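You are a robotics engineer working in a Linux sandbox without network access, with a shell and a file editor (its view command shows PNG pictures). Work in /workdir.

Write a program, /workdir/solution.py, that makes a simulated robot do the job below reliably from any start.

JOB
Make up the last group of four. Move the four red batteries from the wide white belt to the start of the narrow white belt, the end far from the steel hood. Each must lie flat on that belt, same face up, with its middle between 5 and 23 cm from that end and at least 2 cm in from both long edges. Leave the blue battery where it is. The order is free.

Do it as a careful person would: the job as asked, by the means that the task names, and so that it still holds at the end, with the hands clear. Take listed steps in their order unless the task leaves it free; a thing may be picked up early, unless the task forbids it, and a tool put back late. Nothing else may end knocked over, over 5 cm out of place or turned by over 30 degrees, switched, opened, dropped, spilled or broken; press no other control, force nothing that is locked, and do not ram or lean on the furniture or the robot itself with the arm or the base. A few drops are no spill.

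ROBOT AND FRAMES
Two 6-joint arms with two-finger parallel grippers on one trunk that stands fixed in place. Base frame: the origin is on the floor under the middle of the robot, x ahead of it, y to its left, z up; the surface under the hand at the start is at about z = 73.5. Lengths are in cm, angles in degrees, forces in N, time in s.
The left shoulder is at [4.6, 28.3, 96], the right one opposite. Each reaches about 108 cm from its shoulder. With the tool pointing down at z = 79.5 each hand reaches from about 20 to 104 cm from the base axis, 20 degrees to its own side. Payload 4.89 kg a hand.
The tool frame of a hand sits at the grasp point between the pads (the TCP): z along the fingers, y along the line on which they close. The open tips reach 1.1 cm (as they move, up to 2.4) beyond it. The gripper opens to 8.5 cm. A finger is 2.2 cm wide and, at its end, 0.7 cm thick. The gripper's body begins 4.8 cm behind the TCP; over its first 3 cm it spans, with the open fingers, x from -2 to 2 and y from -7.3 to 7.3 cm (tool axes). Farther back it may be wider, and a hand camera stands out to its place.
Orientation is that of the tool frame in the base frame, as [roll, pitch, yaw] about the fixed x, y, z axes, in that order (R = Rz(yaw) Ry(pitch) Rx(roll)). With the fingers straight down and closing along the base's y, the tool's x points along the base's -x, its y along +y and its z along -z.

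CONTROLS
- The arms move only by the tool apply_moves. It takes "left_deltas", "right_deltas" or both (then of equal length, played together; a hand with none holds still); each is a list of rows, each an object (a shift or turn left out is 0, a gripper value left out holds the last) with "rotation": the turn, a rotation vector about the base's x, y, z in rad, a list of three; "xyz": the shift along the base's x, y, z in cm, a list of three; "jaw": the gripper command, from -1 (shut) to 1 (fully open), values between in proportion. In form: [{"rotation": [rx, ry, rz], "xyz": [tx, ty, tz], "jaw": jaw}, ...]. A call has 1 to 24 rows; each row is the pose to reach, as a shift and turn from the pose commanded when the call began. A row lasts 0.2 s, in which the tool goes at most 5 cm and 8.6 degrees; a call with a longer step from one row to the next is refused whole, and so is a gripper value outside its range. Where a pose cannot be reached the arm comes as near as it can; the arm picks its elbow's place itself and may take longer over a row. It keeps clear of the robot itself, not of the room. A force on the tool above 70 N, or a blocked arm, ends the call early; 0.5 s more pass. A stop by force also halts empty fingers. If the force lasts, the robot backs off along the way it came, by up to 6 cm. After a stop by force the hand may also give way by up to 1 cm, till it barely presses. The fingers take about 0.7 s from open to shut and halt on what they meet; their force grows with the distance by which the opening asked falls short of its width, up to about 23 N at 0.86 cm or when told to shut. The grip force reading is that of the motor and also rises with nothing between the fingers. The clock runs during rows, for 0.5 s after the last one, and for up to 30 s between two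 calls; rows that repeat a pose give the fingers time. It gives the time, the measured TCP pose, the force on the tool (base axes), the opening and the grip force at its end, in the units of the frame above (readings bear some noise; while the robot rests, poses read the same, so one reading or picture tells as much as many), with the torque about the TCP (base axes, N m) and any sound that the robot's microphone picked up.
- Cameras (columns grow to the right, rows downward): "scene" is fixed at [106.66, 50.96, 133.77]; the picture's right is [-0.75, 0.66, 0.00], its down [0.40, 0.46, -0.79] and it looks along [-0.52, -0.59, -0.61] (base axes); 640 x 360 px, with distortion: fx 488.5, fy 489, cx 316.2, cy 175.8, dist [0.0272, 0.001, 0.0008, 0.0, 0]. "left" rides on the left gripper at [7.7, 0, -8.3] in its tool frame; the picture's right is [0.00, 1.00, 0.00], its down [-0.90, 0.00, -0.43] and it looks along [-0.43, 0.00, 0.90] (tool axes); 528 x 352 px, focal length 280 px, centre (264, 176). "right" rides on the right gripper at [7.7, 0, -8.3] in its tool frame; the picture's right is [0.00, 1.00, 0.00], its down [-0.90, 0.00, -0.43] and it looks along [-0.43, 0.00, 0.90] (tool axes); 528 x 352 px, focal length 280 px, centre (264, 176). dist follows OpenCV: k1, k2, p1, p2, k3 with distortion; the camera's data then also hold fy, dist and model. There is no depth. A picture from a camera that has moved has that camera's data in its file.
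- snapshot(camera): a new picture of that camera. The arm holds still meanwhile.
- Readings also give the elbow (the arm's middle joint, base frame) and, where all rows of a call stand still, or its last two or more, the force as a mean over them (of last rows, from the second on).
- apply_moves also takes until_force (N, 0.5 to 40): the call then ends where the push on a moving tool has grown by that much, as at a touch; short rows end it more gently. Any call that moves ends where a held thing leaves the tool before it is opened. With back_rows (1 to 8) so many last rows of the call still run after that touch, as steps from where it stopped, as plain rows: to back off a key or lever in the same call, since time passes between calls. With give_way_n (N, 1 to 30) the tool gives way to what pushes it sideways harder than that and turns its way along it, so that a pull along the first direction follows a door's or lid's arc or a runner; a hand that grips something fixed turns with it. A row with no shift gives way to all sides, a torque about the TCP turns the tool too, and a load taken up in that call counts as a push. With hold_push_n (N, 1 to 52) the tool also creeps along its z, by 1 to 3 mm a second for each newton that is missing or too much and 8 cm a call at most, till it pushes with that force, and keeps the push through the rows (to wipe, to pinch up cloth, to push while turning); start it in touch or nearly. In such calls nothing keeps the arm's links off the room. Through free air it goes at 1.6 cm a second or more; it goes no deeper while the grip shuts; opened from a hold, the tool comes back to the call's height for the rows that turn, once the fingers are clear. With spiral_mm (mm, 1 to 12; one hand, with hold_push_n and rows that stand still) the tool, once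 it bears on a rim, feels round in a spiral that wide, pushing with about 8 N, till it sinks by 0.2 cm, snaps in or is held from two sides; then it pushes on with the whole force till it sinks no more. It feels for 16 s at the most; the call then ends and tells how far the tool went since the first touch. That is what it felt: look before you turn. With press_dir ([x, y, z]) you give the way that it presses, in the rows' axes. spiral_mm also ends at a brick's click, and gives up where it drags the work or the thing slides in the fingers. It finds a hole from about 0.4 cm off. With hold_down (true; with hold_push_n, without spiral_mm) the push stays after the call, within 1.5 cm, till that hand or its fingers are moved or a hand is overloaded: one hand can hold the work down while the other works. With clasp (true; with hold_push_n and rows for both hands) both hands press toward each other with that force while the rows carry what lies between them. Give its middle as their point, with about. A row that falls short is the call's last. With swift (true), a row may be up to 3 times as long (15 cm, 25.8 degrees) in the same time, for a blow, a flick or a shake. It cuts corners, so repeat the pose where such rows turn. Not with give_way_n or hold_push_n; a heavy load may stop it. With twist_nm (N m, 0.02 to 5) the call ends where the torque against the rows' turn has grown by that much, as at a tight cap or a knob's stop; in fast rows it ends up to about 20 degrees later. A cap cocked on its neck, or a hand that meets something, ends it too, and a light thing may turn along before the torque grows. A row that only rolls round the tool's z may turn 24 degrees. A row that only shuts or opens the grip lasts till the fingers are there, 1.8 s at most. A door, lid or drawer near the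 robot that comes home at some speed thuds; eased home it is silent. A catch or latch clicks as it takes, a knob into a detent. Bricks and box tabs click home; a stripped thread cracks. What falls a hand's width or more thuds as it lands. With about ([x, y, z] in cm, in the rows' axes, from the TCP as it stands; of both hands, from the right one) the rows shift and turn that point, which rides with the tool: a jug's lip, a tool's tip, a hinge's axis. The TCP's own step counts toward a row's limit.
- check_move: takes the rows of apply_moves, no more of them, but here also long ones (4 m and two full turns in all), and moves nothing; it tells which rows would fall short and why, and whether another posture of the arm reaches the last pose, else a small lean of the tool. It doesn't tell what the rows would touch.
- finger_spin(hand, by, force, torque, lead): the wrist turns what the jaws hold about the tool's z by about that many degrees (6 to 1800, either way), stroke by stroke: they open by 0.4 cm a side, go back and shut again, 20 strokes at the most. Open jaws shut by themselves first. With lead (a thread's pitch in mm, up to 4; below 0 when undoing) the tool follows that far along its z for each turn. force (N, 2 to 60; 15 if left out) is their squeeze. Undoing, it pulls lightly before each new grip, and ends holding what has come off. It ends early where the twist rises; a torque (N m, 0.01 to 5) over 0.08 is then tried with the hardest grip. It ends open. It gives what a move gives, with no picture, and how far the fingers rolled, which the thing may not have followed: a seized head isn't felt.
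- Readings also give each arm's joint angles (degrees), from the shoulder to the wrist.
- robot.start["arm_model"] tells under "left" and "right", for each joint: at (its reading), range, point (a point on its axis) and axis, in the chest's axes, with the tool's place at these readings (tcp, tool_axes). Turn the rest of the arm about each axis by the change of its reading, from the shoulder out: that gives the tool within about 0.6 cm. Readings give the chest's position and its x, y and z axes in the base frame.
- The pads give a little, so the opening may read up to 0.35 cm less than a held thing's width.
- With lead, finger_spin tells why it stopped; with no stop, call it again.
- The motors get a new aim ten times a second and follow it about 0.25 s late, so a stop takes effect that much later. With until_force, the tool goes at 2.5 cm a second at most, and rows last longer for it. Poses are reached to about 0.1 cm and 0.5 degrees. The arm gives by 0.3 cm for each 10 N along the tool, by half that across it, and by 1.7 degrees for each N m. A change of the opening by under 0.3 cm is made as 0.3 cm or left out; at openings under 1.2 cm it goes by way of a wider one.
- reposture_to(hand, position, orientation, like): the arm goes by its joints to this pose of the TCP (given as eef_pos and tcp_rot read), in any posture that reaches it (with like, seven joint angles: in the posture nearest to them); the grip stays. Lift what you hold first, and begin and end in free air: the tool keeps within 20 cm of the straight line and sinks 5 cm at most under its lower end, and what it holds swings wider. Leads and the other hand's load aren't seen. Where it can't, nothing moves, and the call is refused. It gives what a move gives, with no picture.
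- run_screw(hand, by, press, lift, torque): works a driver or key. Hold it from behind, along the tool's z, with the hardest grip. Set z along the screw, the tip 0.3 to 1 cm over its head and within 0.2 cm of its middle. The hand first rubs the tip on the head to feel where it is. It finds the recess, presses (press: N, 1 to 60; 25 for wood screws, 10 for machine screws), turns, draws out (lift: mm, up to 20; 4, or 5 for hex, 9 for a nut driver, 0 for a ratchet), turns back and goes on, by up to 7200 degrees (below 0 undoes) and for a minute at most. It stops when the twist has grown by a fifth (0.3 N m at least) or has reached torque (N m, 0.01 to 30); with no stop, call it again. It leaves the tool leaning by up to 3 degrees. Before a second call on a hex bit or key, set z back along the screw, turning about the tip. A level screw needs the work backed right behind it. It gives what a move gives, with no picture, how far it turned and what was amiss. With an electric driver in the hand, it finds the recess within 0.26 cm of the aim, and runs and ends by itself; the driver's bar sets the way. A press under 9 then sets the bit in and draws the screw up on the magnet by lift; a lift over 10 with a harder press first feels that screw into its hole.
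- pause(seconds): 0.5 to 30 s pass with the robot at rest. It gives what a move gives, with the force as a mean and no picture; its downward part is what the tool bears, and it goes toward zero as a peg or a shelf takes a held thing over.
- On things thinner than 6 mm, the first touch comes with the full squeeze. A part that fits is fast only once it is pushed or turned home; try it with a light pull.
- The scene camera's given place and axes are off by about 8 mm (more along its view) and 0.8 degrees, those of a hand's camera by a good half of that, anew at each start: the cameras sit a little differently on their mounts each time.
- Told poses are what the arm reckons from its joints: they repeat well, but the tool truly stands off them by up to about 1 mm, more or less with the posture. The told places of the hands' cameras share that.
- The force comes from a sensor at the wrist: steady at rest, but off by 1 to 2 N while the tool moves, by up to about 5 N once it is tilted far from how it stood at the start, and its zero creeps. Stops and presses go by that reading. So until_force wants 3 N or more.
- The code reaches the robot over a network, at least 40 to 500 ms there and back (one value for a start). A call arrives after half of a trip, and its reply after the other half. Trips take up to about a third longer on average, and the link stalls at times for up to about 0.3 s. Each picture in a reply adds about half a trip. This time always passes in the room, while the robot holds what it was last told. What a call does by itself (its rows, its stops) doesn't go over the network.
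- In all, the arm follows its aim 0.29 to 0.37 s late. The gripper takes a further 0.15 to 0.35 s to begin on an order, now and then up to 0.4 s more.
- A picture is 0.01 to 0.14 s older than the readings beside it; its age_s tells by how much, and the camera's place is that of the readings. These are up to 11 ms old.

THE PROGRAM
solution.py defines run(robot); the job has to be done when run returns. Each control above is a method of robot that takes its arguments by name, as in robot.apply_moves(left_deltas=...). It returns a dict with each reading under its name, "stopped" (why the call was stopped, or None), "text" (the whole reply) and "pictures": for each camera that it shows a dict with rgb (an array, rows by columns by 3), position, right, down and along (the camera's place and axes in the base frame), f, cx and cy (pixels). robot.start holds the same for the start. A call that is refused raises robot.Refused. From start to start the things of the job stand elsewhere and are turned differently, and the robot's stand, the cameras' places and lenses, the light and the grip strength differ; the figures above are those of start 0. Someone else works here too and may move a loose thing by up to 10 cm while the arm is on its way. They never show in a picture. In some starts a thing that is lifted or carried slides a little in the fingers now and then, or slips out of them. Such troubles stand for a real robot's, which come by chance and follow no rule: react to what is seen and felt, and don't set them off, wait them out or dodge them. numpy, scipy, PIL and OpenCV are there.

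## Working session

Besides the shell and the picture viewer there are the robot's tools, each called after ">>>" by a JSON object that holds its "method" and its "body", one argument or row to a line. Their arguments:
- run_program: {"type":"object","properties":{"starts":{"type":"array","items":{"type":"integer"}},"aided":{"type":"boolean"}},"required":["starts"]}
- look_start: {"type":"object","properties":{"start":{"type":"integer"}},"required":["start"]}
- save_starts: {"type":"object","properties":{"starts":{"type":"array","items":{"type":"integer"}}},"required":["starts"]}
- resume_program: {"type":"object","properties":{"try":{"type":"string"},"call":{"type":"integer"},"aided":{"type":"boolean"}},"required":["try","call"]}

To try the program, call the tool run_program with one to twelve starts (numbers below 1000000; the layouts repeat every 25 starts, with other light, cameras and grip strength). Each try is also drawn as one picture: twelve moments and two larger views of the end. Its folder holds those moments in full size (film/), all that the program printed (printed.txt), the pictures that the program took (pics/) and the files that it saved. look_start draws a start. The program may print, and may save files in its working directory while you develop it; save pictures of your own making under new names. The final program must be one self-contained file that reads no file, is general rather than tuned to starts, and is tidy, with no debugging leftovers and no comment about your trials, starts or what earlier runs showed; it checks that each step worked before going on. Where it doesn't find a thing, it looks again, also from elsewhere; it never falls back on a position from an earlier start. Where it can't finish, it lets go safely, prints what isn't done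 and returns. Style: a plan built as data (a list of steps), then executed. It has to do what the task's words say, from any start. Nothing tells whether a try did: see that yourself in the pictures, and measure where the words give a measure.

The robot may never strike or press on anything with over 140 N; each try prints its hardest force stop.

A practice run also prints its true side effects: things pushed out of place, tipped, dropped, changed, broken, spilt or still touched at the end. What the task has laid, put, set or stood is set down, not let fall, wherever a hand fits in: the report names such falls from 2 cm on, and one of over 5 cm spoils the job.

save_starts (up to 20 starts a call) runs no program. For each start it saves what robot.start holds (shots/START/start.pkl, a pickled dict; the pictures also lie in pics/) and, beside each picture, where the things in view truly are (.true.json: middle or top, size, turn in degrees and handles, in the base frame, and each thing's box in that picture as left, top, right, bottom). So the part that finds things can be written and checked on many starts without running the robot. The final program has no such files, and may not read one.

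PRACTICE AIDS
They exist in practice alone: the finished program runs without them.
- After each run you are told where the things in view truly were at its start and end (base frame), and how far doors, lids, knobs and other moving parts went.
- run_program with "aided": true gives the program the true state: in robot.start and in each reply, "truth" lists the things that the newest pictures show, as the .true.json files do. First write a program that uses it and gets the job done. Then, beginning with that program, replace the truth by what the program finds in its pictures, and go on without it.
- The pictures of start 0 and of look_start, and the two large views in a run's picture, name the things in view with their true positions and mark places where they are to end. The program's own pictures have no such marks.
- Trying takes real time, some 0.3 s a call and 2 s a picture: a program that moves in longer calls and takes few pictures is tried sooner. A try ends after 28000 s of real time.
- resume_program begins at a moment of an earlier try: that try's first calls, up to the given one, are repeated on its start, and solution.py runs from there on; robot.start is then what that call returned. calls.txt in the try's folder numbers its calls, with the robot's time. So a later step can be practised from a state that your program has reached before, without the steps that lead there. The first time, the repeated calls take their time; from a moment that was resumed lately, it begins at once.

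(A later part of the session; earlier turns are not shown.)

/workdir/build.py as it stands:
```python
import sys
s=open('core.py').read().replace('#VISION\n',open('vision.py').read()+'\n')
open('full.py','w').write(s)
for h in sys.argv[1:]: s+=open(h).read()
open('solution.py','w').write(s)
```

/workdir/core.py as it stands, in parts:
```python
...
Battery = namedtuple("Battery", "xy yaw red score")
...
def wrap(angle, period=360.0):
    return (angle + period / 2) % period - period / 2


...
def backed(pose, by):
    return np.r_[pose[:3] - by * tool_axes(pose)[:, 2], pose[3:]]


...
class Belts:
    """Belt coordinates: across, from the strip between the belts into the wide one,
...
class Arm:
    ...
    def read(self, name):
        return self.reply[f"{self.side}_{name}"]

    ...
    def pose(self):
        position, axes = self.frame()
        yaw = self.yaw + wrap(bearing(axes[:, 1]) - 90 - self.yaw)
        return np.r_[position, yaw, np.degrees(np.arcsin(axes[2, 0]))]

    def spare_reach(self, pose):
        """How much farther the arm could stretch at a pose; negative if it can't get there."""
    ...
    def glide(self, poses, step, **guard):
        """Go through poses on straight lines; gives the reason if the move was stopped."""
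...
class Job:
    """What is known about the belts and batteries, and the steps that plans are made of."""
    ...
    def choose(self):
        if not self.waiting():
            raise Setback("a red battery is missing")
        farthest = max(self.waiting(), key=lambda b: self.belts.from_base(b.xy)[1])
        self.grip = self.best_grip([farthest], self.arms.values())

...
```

>>> {"method": "run_program", "body": {
  "starts": [1,3,4,8,13,15],
  "aided": true
}}

```text
start 1: the program ran to its end; ended at 153 s after 91 calls; force stops 0; side effects: none; picture: runs/004_start1/film.png
truly, at the start (base frame, cm): block battery middle [93.4, 10.7, 74.4], turned 149.0 degrees; outfeed belt start top [65.9, 20.0, 73.5], turned -90.0 degrees; block battery middle [84.6, 5.8, 74.4], turned -110.0 degrees; block battery middle [85.4, 15.8, 74.4], turned -23.0 degrees; block battery middle [84.0, -3.4, 74.4], turned -4.0 degrees
truly, at the end (base frame, cm): block battery middle [62.5, 23.9, 74.4], turned 90.0 degrees; outfeed belt start top [65.9, 20.0, 73.5], turned -90.0 degrees; block battery middle [69.2, 16.0, 74.4], turned -90.0 degrees; block battery middle [69.3, 23.9, 74.4], turned -90.0 degrees; block battery middle [62.5, 16.0, 74.4], turned -90.0 degrees
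] spare 26.9 44.8
aim left 2.6 [ 84.6   5.7  83.2 -20.    0. ] gap 8.48 0.1 F [-0.3, 0.0, 0.2] q [15.8, 61.5, 0.0, 41.7, 103.1, 89.7, -4.2] spare 5.3 47.8
reach_down left 2.6 [ 84.6   5.8  76.2 -19.9  -0.2] gap 4.79 0.1 F [-0.3, 0.2, 0.8] q [15.9, 65.3, 0.0, 44.7, 110.3, 90.3, -4.0] spare 6.1 53.9
take left 2.6 [ 84.6   5.8  79.  -19.9   0.2] gap 2.64 27.9 F [-0.4, 0.1, -0.8] q [15.8, 63.8, 0.0, 43.2, 106.9, 90.0, -4.1] spare 5.7 58.1
carry left 2.6 [69.3 16.  79.  -0.3 -0.3] gap 2.64 28.0 F [0.1, -0.4, -0.9] q [11.1, 39.9, 0.0, 90.7, 130.9, 90.1, 10.7] spare 24.2 60.6
set_down left 2.6 [69.2 16.  83.2 -0.3 -0.3] gap 8.52 0.1 F [0.1, -0.3, 0.2] q [11.0, 36.2, 0.0, 89.7, 126.2, 89.8, 10.7] spare 23.7 68.8
aim left 2.6 [ 92.3   8.9  83.2  59.4 -14.8] gap 8.52 0.0 F [-0.8, -0.6, 0.9] q [16.4, 77.7, 0.0, 10.9, 92.2, 104.4, 75.3] spare 0.4 72.5
reach_down left 2.6 [ 93.2  10.4  76.4  58.8 -14.9] gap 4.85 0.1 F [-0.5, -1.0, 0.9] q [15.3, 80.3, 0.0, 15.8, 100.1, 104.3, 73.6] spare 0.8 78.6
Setback: stopped in row 3 (left hand): the held thing left the tool; the commanded pose is now the measured one
aim left 2.6 [ 91.8   8.7  83.1  53.7 -20.2] gap 8.48 0.0 F [-0.7, -1.0, 1.2] q [17.8, 71.8, 0.0, 25.1, 103.6, 109.1, 70.5] spare 1.9 95.1
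reach_down left 2.6 [ 93.2  10.7  76.3  54.1 -19.9] gap 4.79 0.1 F [-0.4, -1.8, 1.3] q [16.3, 77.0, 0.0, 24.3, 108.1, 108.7, 69.3] spare 1.9 101.2
take left 2.6 [ 93.3  10.6  79.2  54.1 -19.9] gap 2.6 28.1 F [-0.4, -1.3, -0.1] q [16.3, 75.6, 0.0, 22.8, 105.3, 108.7, 69.3] spare 1.7 105.4
carry left 2.6 [ 62.   24.1  79.2  -0.3 -19.9] gap 2.6 27.8 F [0.9, -1.2, -0.1] q [5.2, 29.5, 0.0, 121.8, 171.2, 91.3, 4.7] spare 41.8 110.1
set_down left 2.6 [ 59.6  24.   83.   -0.2 -20. ] gap 8.52 0.1 F [1.0, -1.2, 0.1] q [5.4, 22.4, 0.0, 124.8, 167.2, 91.4, 5.0] spare 43.7 118.3
aim left 2.6 [85.4 15.8 83.2 67.2 -0.1] gap 8.52 0.1 F [-0.2, 0.4, 0.8] q [9.1, 56.5, 0.0, 51.4, 107.5, 90.2, 76.3] spare 8.2 121.9
reach_down left 2.6 [85.4 15.8 76.2 66.7 -0.2] gap 4.85 0.0 F [-0.4, -0.4, 0.7] q [9.1, 60.5, 0.0, 54.4, 115.1, 90.2, 75.8] spare 9.0 128.1
take left 2.6 [85.4 15.9 79.  67.2  0.1] gap 2.6 27.8 F [-0.3, 0.1, -1.0] q [9.0, 58.8, 0.0, 53.5, 112.0, 90.0, 76.2] spare 8.8 132.1
carry left 2.6 [69.3 24.  79.   0.1 -0.2] gap 2.6 27.8 F [0.1, 0.2, 0.0] q [4.0, 37.1, 0.0, 95.9, 133.2, 89.6, 4.0] spare 26.9 135.0
set_down left 2.6 [69.2 24.  83.2 -0.3  0.3] gap 8.52 0.0 F [-0.2, -0.1, -0.6] q [4.2, 33.6, 0.0, 94.1, 127.3, 90.2, 3.9] spare 26.0 142.9

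start 3: the program ran to its end; ended at 184 s after 106 calls; force stops 0; side effects: none; picture: runs/004_start3/film.png
truly, at the start (base frame, cm): block battery middle [103.7, 20.9, 74.4], turned 88.0 degrees; outfeed belt start top [70.9, 20.0, 73.5], turned -90.0 degrees; block battery middle [92.6, 21.9, 74.4], turned 83.0 degrees; block battery middle [82.4, 19.4, 74.4], turned 99.0 degrees; block battery middle [105.5, -19.5, 74.4], turned -46.0 degrees
truly, at the end (base frame, cm): block battery middle [67.6, 24.0, 74.4], turned 90.0 degrees; outfeed belt start top [70.9, 20.0, 73.5], turned -90.0 degrees; block battery middle [74.3, 24.1, 74.4], turned 90.0 degrees; block battery middle [74.3, 16.1, 74.4], turned 90.0 degrees; block battery middle [67.5, 16.0, 74.4], turned -90.0 degrees
0.2, -0.5, -0.9] q [10.3, 41.8, 0.0, 79.2, 120.7, 89.9, 10.2] spare 18.7 89.4
aim left 2.6 [100.2  21.   82.8  -1.7 -24.8] gap 8.51 0.1 F [-0.1, -0.1, -0.7] q [4.9, 66.9, 0.0, 41.1, 132.8, 91.2, 2.9] spare 5.2 92.1
reach_down left 2.6 [103.1  20.9  76.4  -2.2 -25.1] gap 4.83 0.0 F [0.0, 0.5, -0.3] q [4.7, 77.8, 0.0, 28.3, 131.2, 90.9, 2.3] spare 2.5 97.9
take left 2.6 [103.1  21.   79.2  -1.7 -25.1] gap 2.59 39.5 F [0.5, 0.8, -1.2] q [4.8, 75.8, 0.0, 28.3, 129.1, 91.2, 2.8] spare 2.5 101.4
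carry left 2.6 [ 66.9  24.   79.2  -0.1 -25. ] gap 2.59 39.7 F [0.1, -0.4, -0.3] q [5.3, 34.3, 0.0, 116.5, 175.6, 92.6, 4.6] spare 38.7 105.7
set_down left 2.6 [ 63.9  24.   82.8   0.3 -24.8] gap 8.51 0.0 F [0.8, 0.1, -1.0] q [5.6, 27.2, 0.0, 120.8, 172.7, 92.6, 5.3] spare 41.3 113.6
aim left 2.6 [92.6 22.  83.1 -7.1  0.1] gap 8.51 0.1 F [-0.5, 0.0, -0.6] q [4.4, 66.7, 0.0, 31.4, 98.0, 90.1, -2.7] spare 3.0 116.6
reach_down left 2.6 [92.6 21.9 76.2 -7.1  0.3] gap 4.83 0.1 F [-0.2, 0.0, -0.1] q [4.3, 70.3, 0.0, 34.3, 104.3, 89.7, -2.8] spare 3.6 122.5
take left 2.6 [92.6 21.9 78.9 -7.1 -0.1] gap 2.59 0.4 F [0.0, -0.3, -0.6] q [4.4, 68.5, 0.0, 34.0, 102.6, 90.1, -2.7] spare 3.6 126.5
Setback: stopped in row 1 (left hand): the held thing left the tool; the commanded pose is now the measured one
aim left 2.6 [92.7 22.6 83.2 -7.1  0.4] gap 8.51 0.0 F [-0.3, -0.4, 0.2] q [4.0, 66.9, 0.0, 30.8, 97.3, 90.1, -3.1] spare 2.9 137.0
reach_down left 2.6 [92.7 22.6 76.2 -7.1  0. ] gap 4.8 0.0 F [-0.2, -0.4, -0.1] q [4.0, 70.2, 0.0, 34.5, 104.7, 90.2, -3.1] spare 3.7 142.9
take left 2.6 [92.7 22.6 78.9 -7.1  0. ] gap 2.59 39.7 F [-0.3, -0.1, -0.8] q [4.0, 68.6, 0.0, 33.7, 102.3, 90.2, -3.1] spare 3.5 146.9
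Setback: stopped in row 7 (left hand): the held thing left the tool; the commanded pose is now the measured one
aim left 2.6 [86.7 23.1 83.2 -5.1 -0.1] gap 8.48 0.0 F [-0.2, -0.2, -0.5] q [3.8, 54.9, 0.0, 54.5, 109.5, 89.9, -1.3] spare 9.1 157.9
reach_down left 2.6 [86.7 23.1 76.2 -4.6  0.2] gap 4.8 0.0 F [-0.4, -0.2, 0.5] q [4.0, 59.6, 0.0, 56.3, 115.7, 90.3, -0.7] spare 9.7 164.1
take left 2.6 [86.7 23.1 78.9 -5.1  0.5] gap 2.59 39.6 F [-0.3, 0.5, -0.9] q [3.9, 57.8, 0.0, 55.3, 112.6, 89.9, -1.3] spare 9.3 167.5
carry left 2.6 [74.3 24.  79.  -0.4 -0.4] gap 2.59 39.7 F [0.1, -0.1, -0.6] q [3.9, 42.1, 0.0, 86.3, 128.8, 90.2, 3.5] spare 22.1 169.6
set_down left 2.6 [74.3 24.  83.2  0.1  0.1] gap 8.48 0.1 F [-0.1, 0.1, -0.8] q [3.8, 39.0, 0.0, 84.6, 123.5, 89.9, 3.9] spare 21.2 177.7

start 4: the program ran to its end; ended at 212 s after 124 calls; force stops 0; side effects: none; picture: runs/004_start4/film.png
truly, at the start (base frame, cm): block battery middle [103.0, 14.5, 74.4], turned 32.0 degrees; outfeed belt start top [65.9, 20.0, 73.5], turned -90.0 degrees; block battery middle [94.0, 1.0, 74.4], turned -122.0 degrees; block battery middle [97.5, 7.3, 74.4], turned -106.0 degrees; block battery middle [88.7, -26.7, 74.4], turned 24.0 degrees
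truly, at the end (base frame, cm): block battery middle [69.3, 24.0, 74.4], turned -90.0 degrees; outfeed belt start top [65.9, 20.0, 73.5], turned -90.0 degrees; block battery middle [69.3, 16.0, 74.4], turned -90.0 degrees; block battery middle [62.5, 23.9, 74.4], turned -90.0 degrees; block battery middle [62.5, 16.0, 74.4], turned 90.0 degrees
truly, parts that move: infeed mode selector turns from -35 (shut) to 35 (open) degrees: -35 at the start, -35 to -35 on the way, -35 at the end; infeed start button slides from 0 (shut) to 3 (open) mm: -0 at the start, -0 to -0 on the way, -0 at the end
91.5   2.5  83.  -32.2 -20. ] gap 8.51 0.1 F [-0.4, -1.9, 1.8] q [15.1, 64.1, 0.0, 43.9, 127.3, 84.4, -16.1] spare 5.9 114.1
reach_down left 2.6 [ 93.6   1.2  76.5 -32.1 -20. ] gap 4.83 0.1 F [0.5, -2.1, 1.4] q [15.6, 73.2, 0.0, 35.0, 127.6, 84.4, -15.6] spare 3.8 119.7
Setback: stopped in row 3 (left hand): the held thing left the tool; the commanded pose is now the measured one
aim left 2.6 [ 91.6   2.5  83.  -31.8 -19.7] gap 8.51 0.1 F [0.6, -1.6, 1.0] q [15.2, 64.4, 0.0, 43.1, 126.5, 84.4, -15.7] spare 5.7 135.8
reach_down left 2.6 [ 93.7   1.2  76.4 -31.7 -20.3] gap 4.83 0.0 F [0.0, -2.3, 1.0] q [15.6, 73.4, 0.0, 35.0, 127.9, 84.3, -15.2] spare 3.8 141.6
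take left 2.6 [ 93.6   1.1  79.2 -32.2 -19.6] gap 2.58 39.5 F [1.0, -1.7, -0.1] q [15.7, 71.8, 0.0, 33.8, 124.4, 84.4, -15.7] spare 3.5 145.6
carry left 2.6 [ 68.8  16.   79.3   0.2 -20.1] gap 2.58 39.8 F [-0.3, -2.5, 0.8] q [12.7, 37.3, 0.0, 105.4, 162.2, 94.5, 12.1] spare 32.2 148.9
set_down left 2.6 [ 66.5  15.9  83.   -0.3 -19.9] gap 8.51 0.1 F [0.4, -2.0, 0.5] q [13.1, 31.3, 0.0, 108.5, 159.2, 94.2, 12.1] spare 33.9 156.8
aim left 2.6 [ 94.8   8.1  83.  -15.7 -19.9] gap 8.51 0.0 F [-0.3, -1.8, 1.3] q [12.5, 65.7, 0.0, 40.7, 126.4, 88.9, -3.0] spare 5.1 159.6
reach_down left 2.6 [ 97.1   7.4  76.4 -16.2 -19.9] gap 4.83 0.1 F [0.4, -2.0, 1.2] q [12.7, 75.5, 0.0, 30.5, 126.0, 89.2, -3.5] spare 2.9 165.0
take left 2.6 [ 97.1   7.5  79.2 -15.7 -20.2] gap 2.58 39.7 F [0.4, -2.2, 0.3] q [12.5, 73.2, 0.0, 31.2, 124.6, 88.7, -2.9] spare 3.0 168.4
carry left 2.6 [ 62.   23.9  79.2  -0.1 -20. ] gap 2.58 39.6 F [0.0, -1.9, 0.5] q [5.5, 29.6, 0.0, 121.7, 171.1, 91.9, 5.1] spare 41.8 172.4
set_down left 2.6 [ 59.6  24.1  83.   -0.2 -20. ] gap 8.51 0.0 F [0.0, -2.1, 0.5] q [5.7, 22.4, 0.0, 124.7, 167.1, 92.0, 5.2] spare 43.7 180.3
aim left 2.6 [100.   19.1  81.7 122.1  40. ] gap 8.51 0.0 F [1.0, -2.4, 2.1] q [-2.5, 69.2, 0.0, 42.7, 134.2, 55.9, 126.6] spare 5.7 185.3
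reach_down left 2.6 [102.5  15.3  76.3 122.1  40. ] gap 4.83 0.1 F [0.9, -2.6, 2.7] q [0.1, 80.5, 0.0, 27.7, 132.2, 57.0, 129.4] spare 2.4 191.1
take left 2.6 [102.5  15.3  79.1 122.1  40. ] gap 2.58 40.2 F [0.8, -2.6, 1.4] q [0.1, 78.0, 0.0, 28.7, 130.7, 57.0, 129.4] spare 2.6 194.2
carry left 2.6 [70.3 24.  79.2 -0.3 40.1] gap 2.58 39.5 F [1.0, 5.0, -0.5] q [3.3, 59.1, 0.0, 51.4, 70.4, 88.0, 2.2] spare 8.1 198.7
set_down left 2.6 [74.8 24.  81.6  0.4 40.1] gap 8.47 0.0 F [-0.1, 4.7, -0.8] q [3.0, 66.1, 0.0, 33.5, 59.6, 87.8, 2.5] spare 3.5 206.3

start 8: the program ran to its end; ended at 143 s after 101 calls; force stops 0; side effects: none; picture: runs/004_start8/film.png
truly, at the start (base frame, cm): block battery middle [96.7, 17.2, 74.4], turned 151.0 degrees; outfeed belt start top [65.9, 25.0, 73.5], turned -90.0 degrees; block battery middle [84.5, 21.6, 74.4], turned 50.0 degrees; block battery middle [101.3, 10.2, 74.4], turned 81.0 degrees; block battery middle [82.4, -3.1, 74.4], turned 149.0 degrees
truly, at the end (base frame, cm): block battery middle [62.4, 29.0, 74.4], turned 89.0 degrees; outfeed belt start top [65.9, 25.0, 73.5], turned -90.0 degrees; block battery middle [71.1, 28.1, 74.4], turned 84.0 degrees; block battery middle [69.5, 21.0, 74.4], turned 90.0 degrees; block battery middle [62.5, 21.1, 74.4], turned 90.0 degrees
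truly, parts that move: infeed mode selector turns from -35 (shut) to 35 (open) degrees: -35 at the start, -35 to -35 on the way, -35 at the end; infeed start button slides from 0 (shut) to 3 (open) mm: -0 at the start, -0 to -0 on the way, -0 at the end
.8, 93.2, 7.3] spare 35.8 56.3
set_down left 2.6 [ 65.7  21.   82.8  -0.  -25.3] gap 8.51 0.0 F [0.0, 0.5, -1.1] q [8.5, 29.6, 0.0, 116.5, 171.2, 93.4, 7.8] spare 38.6 63.2
aim left 4.8 [ 95.5  17.8  83.3 -29.   -9.8] gap 8.51 0.0 F [-0.6, -0.2, -0.3] q [5.8, 67.3, 0.0, 32.8, 109.2, 86.3, -22.9] spare 3.3 65.7
reach_down left 4.8 [ 96.6  17.3  76.4 -29.  -10. ] gap 7.04 0.1 F [-0.4, 0.2, 0.7] q [6.0, 73.8, 0.0, 29.8, 112.8, 85.9, -22.6] spare 2.7 70.9
take left 4.8 [ 96.5  17.2  79.1 -28.9 -10.1] gap 4.88 38.0 F [0.0, 0.0, -1.1] q [6.0, 71.9, 0.0, 29.6, 110.7, 85.9, -22.6] spare 2.7 74.3
carry left 4.8 [ 62.5  29.2  79.2 -90.2  -9.9] gap 4.88 37.6 F [-0.3, -0.3, -1.0] q [-4.9, 28.7, 0.0, 111.4, 139.4, 80.1, -95.1] spare 35.5 78.4
set_down left 4.8 [ 62.4  30.4  83.2 -89.7  -9.8] gap 8.51 0.1 F [-0.7, 0.0, -0.8] q [-6.1, 24.3, 0.0, 110.2, 133.1, 80.2, -95.8] spare 35.0 85.1
aim left 2.6 [ 84.6  21.6  83.2 -40.2  -0.2] gap 8.51 0.1 F [-1.2, 0.5, 0.2] q [5.1, 52.2, 0.0, 59.8, 112.3, 89.9, -35.1] spare 10.8 87.7
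reach_down left 2.6 [ 84.5  21.6  76.2 -40.3   0. ] gap 4.84 0.0 F [0.0, 0.1, 0.5] q [5.2, 56.8, 0.0, 62.0, 119.0, 90.4, -35.1] spare 11.6 92.8
take left 2.6 [ 84.5  21.6  78.9 -39.8   0.1] gap 2.6 37.4 F [0.2, -0.2, -1.2] q [5.0, 55.1, 0.0, 60.9, 115.7, 89.8, -34.8] spare 11.3 96.3
Setback: stopped in row 5 (left hand): the held thing left the tool; the commanded pose is now the measured one
aim left 2.6 [ 79.2  23.7  83.3 -21.1   0.3] gap 8.51 0.0 F [-0.4, -0.2, 0.2] q [3.8, 44.7, 0.0, 73.7, 118.1, 90.0, -17.3] spare 16.3 105.5
reach_down left 2.6 [ 79.2  23.7  76.2 -21.1  -0.3] gap 4.8 0.0 F [-0.7, 0.3, 0.5] q [3.7, 49.8, 0.0, 76.3, 126.3, 89.9, -17.3] spare 17.4 111.0
take left 2.6 [ 79.2  23.6  79.  -21.1   0.1] gap 2.6 38.3 F [-0.1, -0.1, -0.8] q [3.8, 47.7, 0.0, 75.3, 122.9, 90.0, -17.2] spare 17.0 114.4
Setback: stopped in row 5 (left hand): the held thing left the tool; the commanded pose is now the measured one
aim left 2.6 [ 75.4  25.3  83.2 -15.    0.3] gap 8.51 0.1 F [-0.3, -0.3, 0.1] q [2.7, 39.9, 0.0, 82.9, 122.4, 89.9, -12.3] spare 20.4 123.7
reach_down left 2.6 [ 75.3  25.5  76.2 -15.4   0.2] gap 4.84 0.0 F [-0.5, -0.1, 0.9] q [2.7, 45.4, 0.0, 85.1, 130.3, 90.4, -12.7] spare 21.5 129.0
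take left 2.6 [ 75.3  25.4  79.  -14.9   0.2] gap 2.64 37.6 F [-0.8, 0.0, -0.9] q [2.6, 43.0, 0.0, 84.6, 127.4, 89.9, -12.3] spare 21.2 132.4
Setback: stopped in row 4 (left hand): the held thing left the tool; the commanded pose is now the measured one

start 13: the program ran to its end; ended at 145 s after 78 calls; force stops 0; side effects: none; picture: runs/004_start13/film.png
truly, at the start (base frame, cm): block battery middle [85.5, -2.2, 74.4], turned -1.0 degrees; outfeed belt start top [65.9, 15.0, 73.5], turned -90.0 degrees; block battery middle [94.2, 11.8, 74.4], turned 138.0 degrees; block battery middle [101.6, 15.7, 74.4], turned -39.0 degrees; block battery middle [86.2, -18.4, 74.4], turned -172.0 degrees
truly, at the end (base frame, cm): block battery middle [69.3, 11.0, 74.4], turned -91.0 degrees; outfeed belt start top [65.9, 15.0, 73.5], turned -90.0 degrees; block battery middle [62.5, 19.0, 74.4], turned 90.0 degrees; block battery middle [69.3, 19.0, 74.4], turned -90.0 degrees; block battery middle [62.6, 11.1, 74.4], turned -90.0 degrees
truly, parts that move: infeed mode selector turns from -35 (shut) to 35 (open) degrees: -35 at the start, -35 to -35 on the way, -35 at the end; infeed start button slides from 0 (shut) to 3 (open) mm: -0 at the start, -0 to -0 on the way, -0 at the end
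  79.  -82.2  -0.2] gap 2.64 24.3 F [-0.2, 0.4, -0.7] q [7.2, 58.7, 0.0, 53.6, 112.2, 90.2, 89.4] spare 8.8 38.8
carry right 2.6 [62.5 11.  79.   0.1  0.2] gap 2.64 24.8 F [0.5, -0.2, -0.7] q [33.1, 50.2, 0.0, 70.6, 120.8, 89.7, 33.0] spare 14.9 43.0
set_down right 2.6 [62.5 11.  83.2  0.1 -0.1] gap 8.53 0.0 F [-0.1, 0.3, -0.3] q [33.3, 47.2, 0.0, 69.3, 116.5, 90.2, 33.2] spare 14.5 51.3
aim left 2.6 [85.6 -1.6 83.3 88.9  5. ] gap 8.53 0.0 F [0.3, 0.3, 0.4] q [18.9, 69.8, 0.0, 25.3, 96.1, 85.1, 107.8] spare 2.2 61.8
reach_down left 2.6 [85.5 -2.1 76.2 88.9  4.9] gap 4.84 0.1 F [0.5, -0.3, 0.6] q [19.3, 72.8, 0.0, 29.8, 104.3, 85.5, 108.3] spare 2.7 68.1
take left 2.6 [85.5 -2.1 79.1 88.9  5.2] gap 2.64 24.3 F [0.9, 0.1, -0.9] q [19.2, 71.6, 0.0, 28.0, 101.0, 85.0, 108.2] spare 2.5 71.8
carry left 2.6 [69.4 11.  79.1 -0.1  4.6] gap 2.64 24.7 F [0.6, -0.3, 0.1] q [14.6, 43.4, 0.0, 82.2, 121.3, 88.7, 14.5] spare 20.1 75.2
set_down left 2.6 [70.  11.  83.2  0.4  5.3] gap 8.53 0.1 F [0.1, -0.6, -0.1] q [14.5, 41.3, 0.0, 78.9, 115.1, 88.5, 14.8] spare 18.6 83.8
aim left 2.6 [ 92.3   9.7  83.   48.  -19.9] gap 8.53 0.0 F [-1.1, -1.2, 0.1] q [16.9, 70.1, 0.0, 28.9, 107.4, 108.1, 63.5] spare 2.7 87.0
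reach_down left 2.6 [ 93.9  11.5  76.4  47.9 -19.9] gap 4.84 0.2 F [-1.1, -2.1, 0.7] q [15.4, 75.3, 0.0, 28.4, 113.1, 107.6, 61.9] spare 2.5 93.3
take left 2.6 [ 93.9  11.4  79.2  47.9 -19.8] gap 2.61 24.9 F [-1.0, -1.8, -0.2] q [15.4, 73.8, 0.0, 27.3, 110.5, 107.6, 62.0] spare 2.2 97.8
carry left 2.6 [ 62.   19.   79.3   0.1 -20.4] gap 2.61 24.4 F [-0.1, -1.3, -0.3] q [11.2, 31.1, 0.0, 118.6, 169.8, 94.0, 10.6] spare 39.9 101.6
set_down left 2.6 [ 59.7  19.1  83.   -0.3 -20. ] gap 8.53 0.1 F [-0.1, -1.4, -0.1] q [11.6, 24.3, 0.0, 121.2, 165.2, 94.0, 10.5] spare 41.6 110.3
aim left 4.8 [ 98.8  17.9  82.8 -39.  -24.7] gap 8.53 0.0 F [0.6, -0.7, 0.8] q [2.8, 66.5, 0.0, 40.9, 127.6, 75.6, -33.5] spare 5.2 113.9
reach_down left 4.8 [101.2  16.   76.5 -38.9 -24.9] gap 7.05 0.1 F [1.2, -0.5, 1.0] q [4.0, 76.8, 0.0, 29.3, 126.9, 75.9, -32.4] spare 2.7 120.1
take left 4.8 [101.2  16.   79.2 -38.9 -25.1] gap 4.84 24.7 F [1.0, -0.6, 0.1] q [4.0, 74.8, 0.0, 29.5, 125.3, 76.1, -32.3] spare 2.7 124.3
carry left 4.8 [ 69.2  19.6  79.2 -90.  -25.1] gap 4.84 24.7 F [2.0, 0.8, 0.1] q [-1.2, 37.8, 0.0, 98.6, 135.6, 64.9, -91.3] spare 28.5 128.1
set_down left 4.8 [ 69.3  22.6  82.8 -90.  -25.1] gap 8.53 0.0 F [1.9, 0.6, 0.4] q [-3.9, 33.7, 0.0, 98.5, 130.1, 65.0, -94.2] spare 28.4 136.3

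start 15: the program ran to its end; ended at 208 s after 125 calls; force stops 0; side effects: none; picture: runs/004_start15/film.png
truly, at the start (base frame, cm): block battery middle [98.5, 10.5, 74.4], turned 116.0 degrees; outfeed belt start top [65.9, 20.0, 73.5], turned -90.0 degrees; block battery middle [102.7, -16.6, 74.4], turned -127.0 degrees; block battery middle [89.4, -26.8, 74.4], turned 14.0 degrees; block battery middle [98.6, -44.6, 74.4], turned 8.0 degrees
truly, at the end (base frame, cm): block battery middle [69.4, 24.0, 74.4], turned 90.0 degrees; outfeed belt start top [65.9, 20.0, 73.5], turned -90.0 degrees; block battery middle [62.6, 24.0, 74.4], turned -90.0 degrees; block battery middle [69.3, 16.1, 74.4], turned 90.0 degrees; block battery middle [62.6, 16.0, 74.4], turned 90.0 degrees
truly, parts that move: infeed mode selector turns from -35 (shut) to 35 (open) degrees: -35 at the start, -35 to -35 on the way, -35 at the end; infeed start button slides from 0 (shut) to 3 (open) mm: -0 at the start, -0 to -0 on the way, -0 at the end
, 113.2, 90.2, 77.1] spare 7.9 89.2
take right 2.6 [ 89.4 -26.8  79.  -75.9  -0.2] gap 2.6 36.5 F [-0.3, 0.5, -0.5] q [1.3, 60.4, 0.0, 50.1, 110.5, 90.2, 77.1] spare 7.6 92.2
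carry right 2.6 [69.3 16.  79.  -0.2  0.4] gap 2.6 36.8 F [-0.4, 0.2, -0.8] q [33.4, 62.5, 0.0, 46.1, 108.4, 89.6, 33.5] spare 6.4 96.9
set_down right 2.6 [69.3 16.  83.2  0.4  0. ] gap 8.52 0.0 F [-0.1, 0.6, 0.1] q [33.5, 60.0, 0.0, 44.5, 104.4, 90.0, 33.2] spare 6.1 104.2
Setback: the right hand fell short of its aim
Setback: the right hand fell short of its aim
aim right 2.6 [ 98.3 -13.3  81.7 142.8  40.3] gap 8.52 0.0 F [0.3, -2.9, 1.3] q [16.8, 74.9, 0.0, 32.1, 133.6, 121.4, -133.6] spare 3.1 130.2
reach_down right 2.6 [101.9 -16.   76.4 142.9  39.6] gap 4.85 0.1 F [0.4, -3.0, 1.7] q [14.4, 87.1, 0.0, 14.1, 128.5, 119.9, -135.8] spare 0.6 135.4
take right 2.6 [102.  -16.1  79.1 142.8  40. ] gap 2.6 37.1 F [0.4, -2.9, 0.1] q [14.5, 84.8, 0.0, 15.2, 127.5, 120.4, -136.0] spare 0.8 139.1
Setback: stopped in row 13 (right hand): the held thing left the tool; the commanded pose is now the measured one
aim left 2.6 [ 86.6   7.2  83.3 -20.2   0.1] gap 8.52 0.0 F [0.0, -0.6, 0.7] q [14.5, 64.1, 0.0, 36.4, 100.4, 89.9, -5.7] spare 4.0 160.2
reach_down left 2.6 [ 86.6   7.3  76.2 -20.2   0.1] gap 4.85 0.0 F [-0.1, -0.3, 0.5] q [14.5, 67.8, 0.0, 39.6, 107.3, 89.9, -5.7] spare 4.8 165.7
take left 2.6 [ 86.6   7.3  79.  -19.7  -0.2] gap 2.64 37.5 F [0.1, -0.6, -0.9] q [14.6, 65.8, 0.0, 39.4, 105.5, 90.2, -5.1] spare 4.8 168.7
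carry left 2.6 [62.5 24.  79.  -0.2  0.2] gap 2.64 36.8 F [0.8, -0.7, 0.1] q [4.6, 30.8, 0.0, 107.5, 138.1, 89.9, 4.4] spare 33.3 172.0
set_down left 2.6 [62.5 24.  83.2  0.3 -0.2] gap 8.48 0.0 F [0.9, -0.3, -0.2] q [4.7, 26.4, 0.0, 106.4, 133.1, 90.1, 5.0] spare 32.7 179.5
aim left 2.6 [ 95.3   9.   82.8  25.8 -24.6] gap 8.48 0.0 F [0.1, -0.7, 0.4] q [16.3, 69.8, 0.0, 33.7, 122.3, 106.1, 39.4] spare 3.5 182.5
reach_down left 2.6 [ 97.9  10.2  76.4  26.1 -25.2] gap 4.79 0.0 F [-0.2, -0.6, 1.7] q [15.2, 79.2, 0.0, 24.1, 122.6, 106.4, 38.4] spare 1.8 187.7
take left 2.6 [ 98.   10.3  79.3  26.1 -25.1] gap 2.6 36.8 F [0.3, -0.7, -0.6] q [15.1, 77.1, 0.0, 24.1, 120.8, 106.1, 38.4] spare 1.8 191.9
carry left 2.6 [ 68.8  24.   79.3  -0.1 -25. ] gap 2.6 36.6 F [0.8, -1.0, 0.0] q [4.9, 35.4, 0.0, 113.6, 174.0, 92.0, 4.4] spare 36.9 195.4
set_down left 2.6 [ 65.7  24.   82.8   0.3 -24.8] gap 8.52 0.0 F [0.6, -0.5, 0.0] q [5.2, 28.6, 0.0, 118.1, 171.4, 92.1, 5.1] spare 39.5 202.7
```

```bash
cd /workdir; grep -c Setback runs/004*/printed.txt; cut -c1-170 runs/004_start15/printed.txt | head -14; sed -n 52,75p runs/004_start15/calls.txt | tr '\n' ';'
```

```text
runs/004_start1/printed.txt:1
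runs/004_start13/printed.txt:0
runs/004_start15/printed.txt:4
runs/004_start3/printed.txt:2
runs/004_start4/printed.txt:3
runs/004_start8/printed.txt:3
aim right 2.6 [ 98.4 -42.6  83.2 -82.4 -15.3] gap 8.52 0.0 F [0.2, -0.4, -0.1] q [-4.8, 77.6, 0.0, 11.1, 92.2, 105.0, 77.1] spare 0.4 24.8
reach_down right 2.6 [ 98.5 -44.3  76.3 -81.9 -15. ] gap 4.85 0.1 F [0.2, -0.3, 0.4] q [-5.9, 79.9, 0.0, 16.5, 100.0, 104.6, 75.5] spare 0.9 30.5
take right 2.6 [ 98.6 -44.3  79.2 -82.  -15.1] gap 2.6 36.3 F [-0.2, -0.6, 0.2] q [-5.9, 79.5, 0.0, 13.2, 96.2, 104.7, 75.5] spare 0.6 34.0
Setback: stopped in row 13 (right hand): the held thing left the tool; the commanded pose is now the measured one
aim right 2.6 [ 81.9 -28.5  83.2 -55.    0.3] gap 8.48 0.2 F [-0.5, 0.1, 0.6] q [0.0, 46.9, 0.0, 69.7, 116.1, 90.0, 55.0] spare 14.7 58.2
reach_down right 2.6 [ 81.9 -28.5  76.2 -55.   -0.3] gap 4.79 0.0 F [-0.1, -0.1, 0.5] q [0.2, 51.8, 0.0, 72.3, 124.2, 90.2, 55.2] spare 15.7 64.9
take right 2.6 [ 81.9 -28.5  79.  -55.    0.2] gap 2.6 36.9 F [0.0, 0.2, -0.4] q [0.0, 49.6, 0.0, 71.6, 121.2, 89.8, 55.0] spare 15.3 67.9
carry right 2.6 [62.5 15.9 79.  -0.1 -0.1] gap 2.6 36.5 F [0.2, -0.2, 0.1] q [36.2, 54.6, 0.0, 61.8, 116.5, 90.0, 36.3] spare 11.5 72.7
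set_down right 2.6 [62.5 16.  83.2 -0.1 -0. ] gap 8.52 0.1 F [0.3, -0.4, 0.6] q [36.2, 52.0, 0.0, 60.1, 112.2, 90.0, 36.3] spare 10.9 79.7
aim right 2.6 [ 89.4 -26.8  83.2 -75.7   0.2] gap 8.52 0.0 F [0.5, -0.5, 0.5] q [1.2, 58.2, 0.0, 48.2, 106.2, 89.8, 76.9] spare 7.1 83.5
reach_down right 2.6 [ 89.4 -26.8  76.1 -75.8  -0.2] gap 4.85 0.1 F [0.3, -0.1, 0.3] q [1.3, 62.4, 0.0, 50.7, 113.2, 90.2, 77.1] spare 7.9 89.2
take right 2.6 [ 89.4 -26.8  79.  -75.9  -0.2] gap 2.6 36.5 F [-0.3, 0.5, -0.5] q [1.3, 60.4, 0.0, 50.1, 110.5, 90.2, 77.1] spare 7.6 92.2
carry right 2.6 [69.3 16.  79.  -0.2  0.4] gap 2.6 36.8 F [-0.4, 0.2, -0.8] q [33.4, 62.5, 0.0, 46.1, 108.4, 89.6, 33.5] spare 6.4 96.9
set_down right 2.6 [69.3 16.  83.2  0.4  0. ] gap 8.52 0.0 F [-0.1, 0.6, 0.1] q [33.5, 60.0, 0.0, 44.5, 104.4, 90.0, 33.2] spare 6.1 104.2
52 86.8 s apply_moves;53 89.2 s apply_moves;54 89.2 s snapshot;55 90.8 s apply_moves;56 92.2 s apply_moves;57 96.9 s apply_moves;58 97.0 s snapshot;59 99.3 s apply_moves;60 100.7 s apply_moves;61 102.6 s apply_moves;62 104.2 s apply_moves;63 104.2 s snapshot;64 106.3 s apply_moves;65 107.3 s apply_moves;66 108.2 s apply_moves;67 109.4 s apply_moves;68 110.3 s apply_moves;69 111.5 s apply_moves;70 116.1 s apply_moves;71 118.9 s apply_moves;72 118.9 s snapshot;73 120.9 s apply_moves;74 121.0 s snapshot;75 125.3 s apply_moves;
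```

View /workdir/runs/004_start15/film.png

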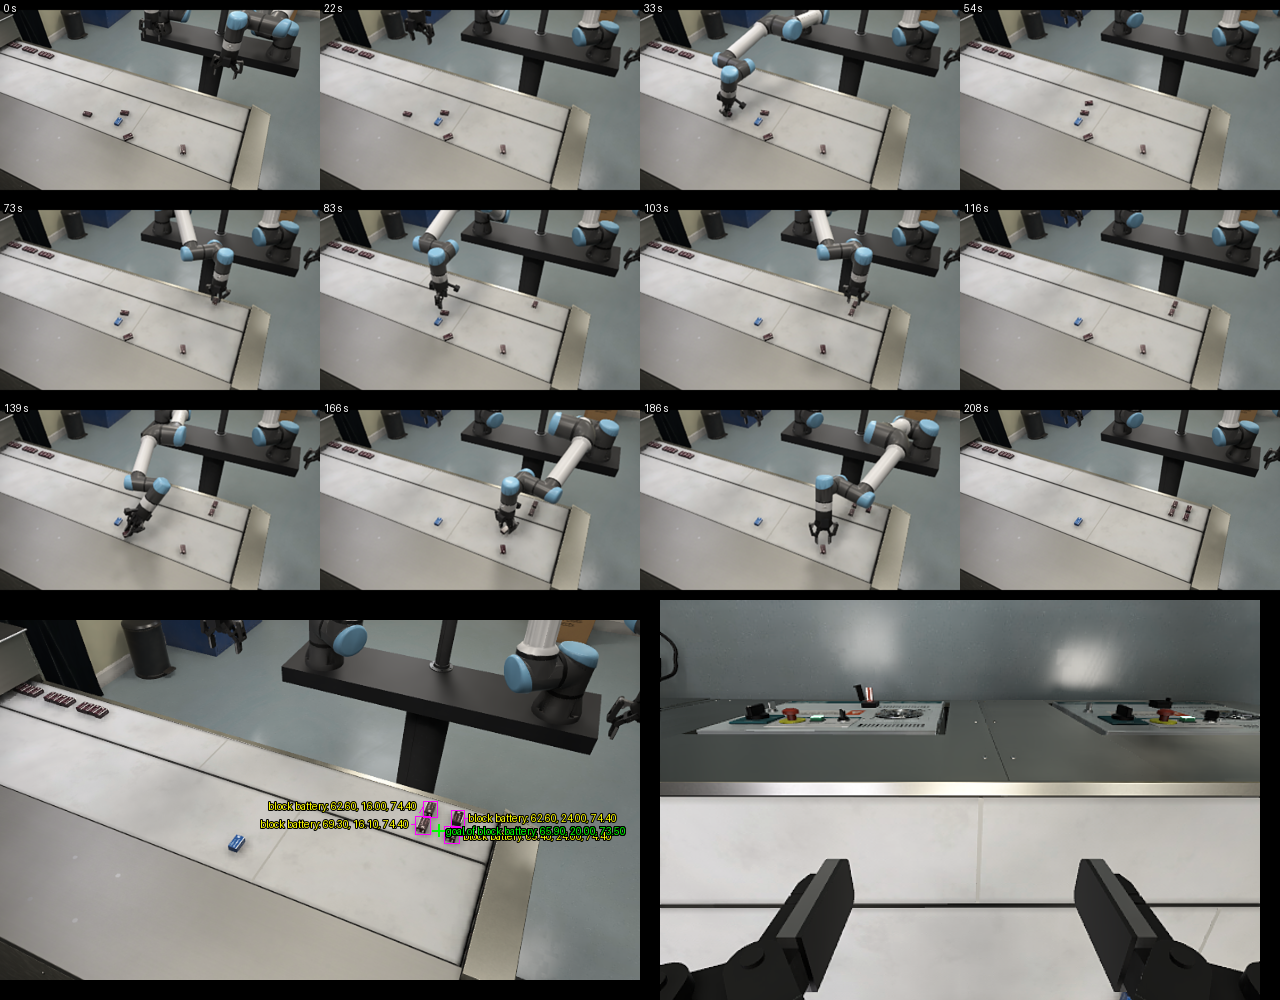

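```bash
cd /workdir; cat > hook_t.py <<'E'
def run(robot):
    print([k for k in robot.start])
    job=Job(robot); job.belts=Belts(np.array([75.9,34]),0.,(-19.5,-.5))
    job.batteries=[Battery(np.array(p[:2]),wrap(p[2]+90,180),True,1) for p in [(98.5,10.5,116),(102.7,-16.6,-127),(62.6,16,90),(69.3,16.1,90)]]
    job.choose(); g=job.grip; print(g.pick,g.place)
    a=g.arm; print([round(a.spare_reach(p),1) for p in np.linspace(a.pose(),backed(g.pick,7),12)])
    for _ in range(2):
        print(a.glide([backed(g.pick,7)],4),a.pose(),a.read('joint angles'),a.reply['text'].split('chest axes')[1],a.reply['time'])
E
python3 build.py hook_aided.py hook_t.py
```

```text
(no output)
```

>>> {"method": "resume_program", "body": {
  "try": "004_start15",
  "call": 62,
  "aided": true
}}

```text
start 15: the program ran to its end; ended at 107 s after 2 calls; force stops 0; side effects: none; picture: runs/005_start15/film.png
truly, at the start (base frame, cm): block battery middle [98.5, 10.5, 74.4], turned 116.0 degrees; outfeed belt start top [65.9, 20.0, 73.5], turned -90.0 degrees; block battery middle [102.7, -16.6, 74.4], turned -127.0 degrees; block battery middle [89.4, -26.8, 74.4], turned 14.0 degrees; block battery middle [98.6, -44.6, 74.4], turned 8.0 degrees
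truly, at the end (base frame, cm): block battery middle [98.5, 10.5, 74.4], turned 116.0 degrees; outfeed belt start top [65.9, 20.0, 73.5], turned -90.0 degrees; block battery middle [102.7, -16.6, 74.4], turned -127.0 degrees; block battery middle [69.3, 16.1, 74.4], turned 90.0 degrees; block battery middle [62.6, 16.0, 74.4], turned 90.0 degrees; lithium battery middle [96.1, -26.4, 74.4], turned -90.0 degrees
truly, parts that move: infeed mode selector turns from -35 (shut) to 35 (open) degrees: -35 at the start, -35 to -35 on the way, -35 at the end; infeed start button slides from 0 (shut) to 3 (open) mm: -0 at the start, -0 to -0 on the way, -0 at the end
['stopped', 'text', 'time', 'left_eef_pos', 'left_tcp_rot', 'left_wrist_force', 'left_mean force', 'left_wrist_torque', 'left_finger_gap', 'left_grip_force', 'left_joint angles', 'left_elbow', 'right_eef_pos', 'right_tcp_rot', 'right_wrist_force', 'right_mean force', 'right_wrist_torque', 'right_finger_gap', 'right_grip_force', 'right_joint angles', 'right_elbow', "right joints allow a turn about the tool's z of", 'chest position', 'chest axes', 'truth', 'pictures', 'arm_model']
[101.93231169 -16.02150536  76.34557303 143.          40.        ] [ 61.53875009  24.          76.34557303 180.          40.        ]
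[np.float64(6.1), np.float64(4.4), np.float64(2.3), np.float64(0.0), np.float64(-2.0), np.float64(-3.3), np.float64(-3.9), np.float64(-3.6), np.float64(-2.4), np.float64(-0.6), np.float64(1.4), np.float64(3.2)]
None [77.51        7.46       82.74       41.31908092 11.        ] [26.6, 79.3, 0.0, 4.3, 73.0, 92.9, -14.5] : [[1.0, 0.0, 0.0], [0.0, 1.0, 0.0], [0.0, 0.0, 1.0]] 106.4
None [77.62        7.16       82.72       42.31908092 11.        ] [26.5, 78.4, 0.0, 6.2, 73.9, 93.1, -15.5] : [[1.0, 0.0, 0.0], [0.0, 1.0, 0.0], [0.0, 0.0, 1.0]] 107.4
```

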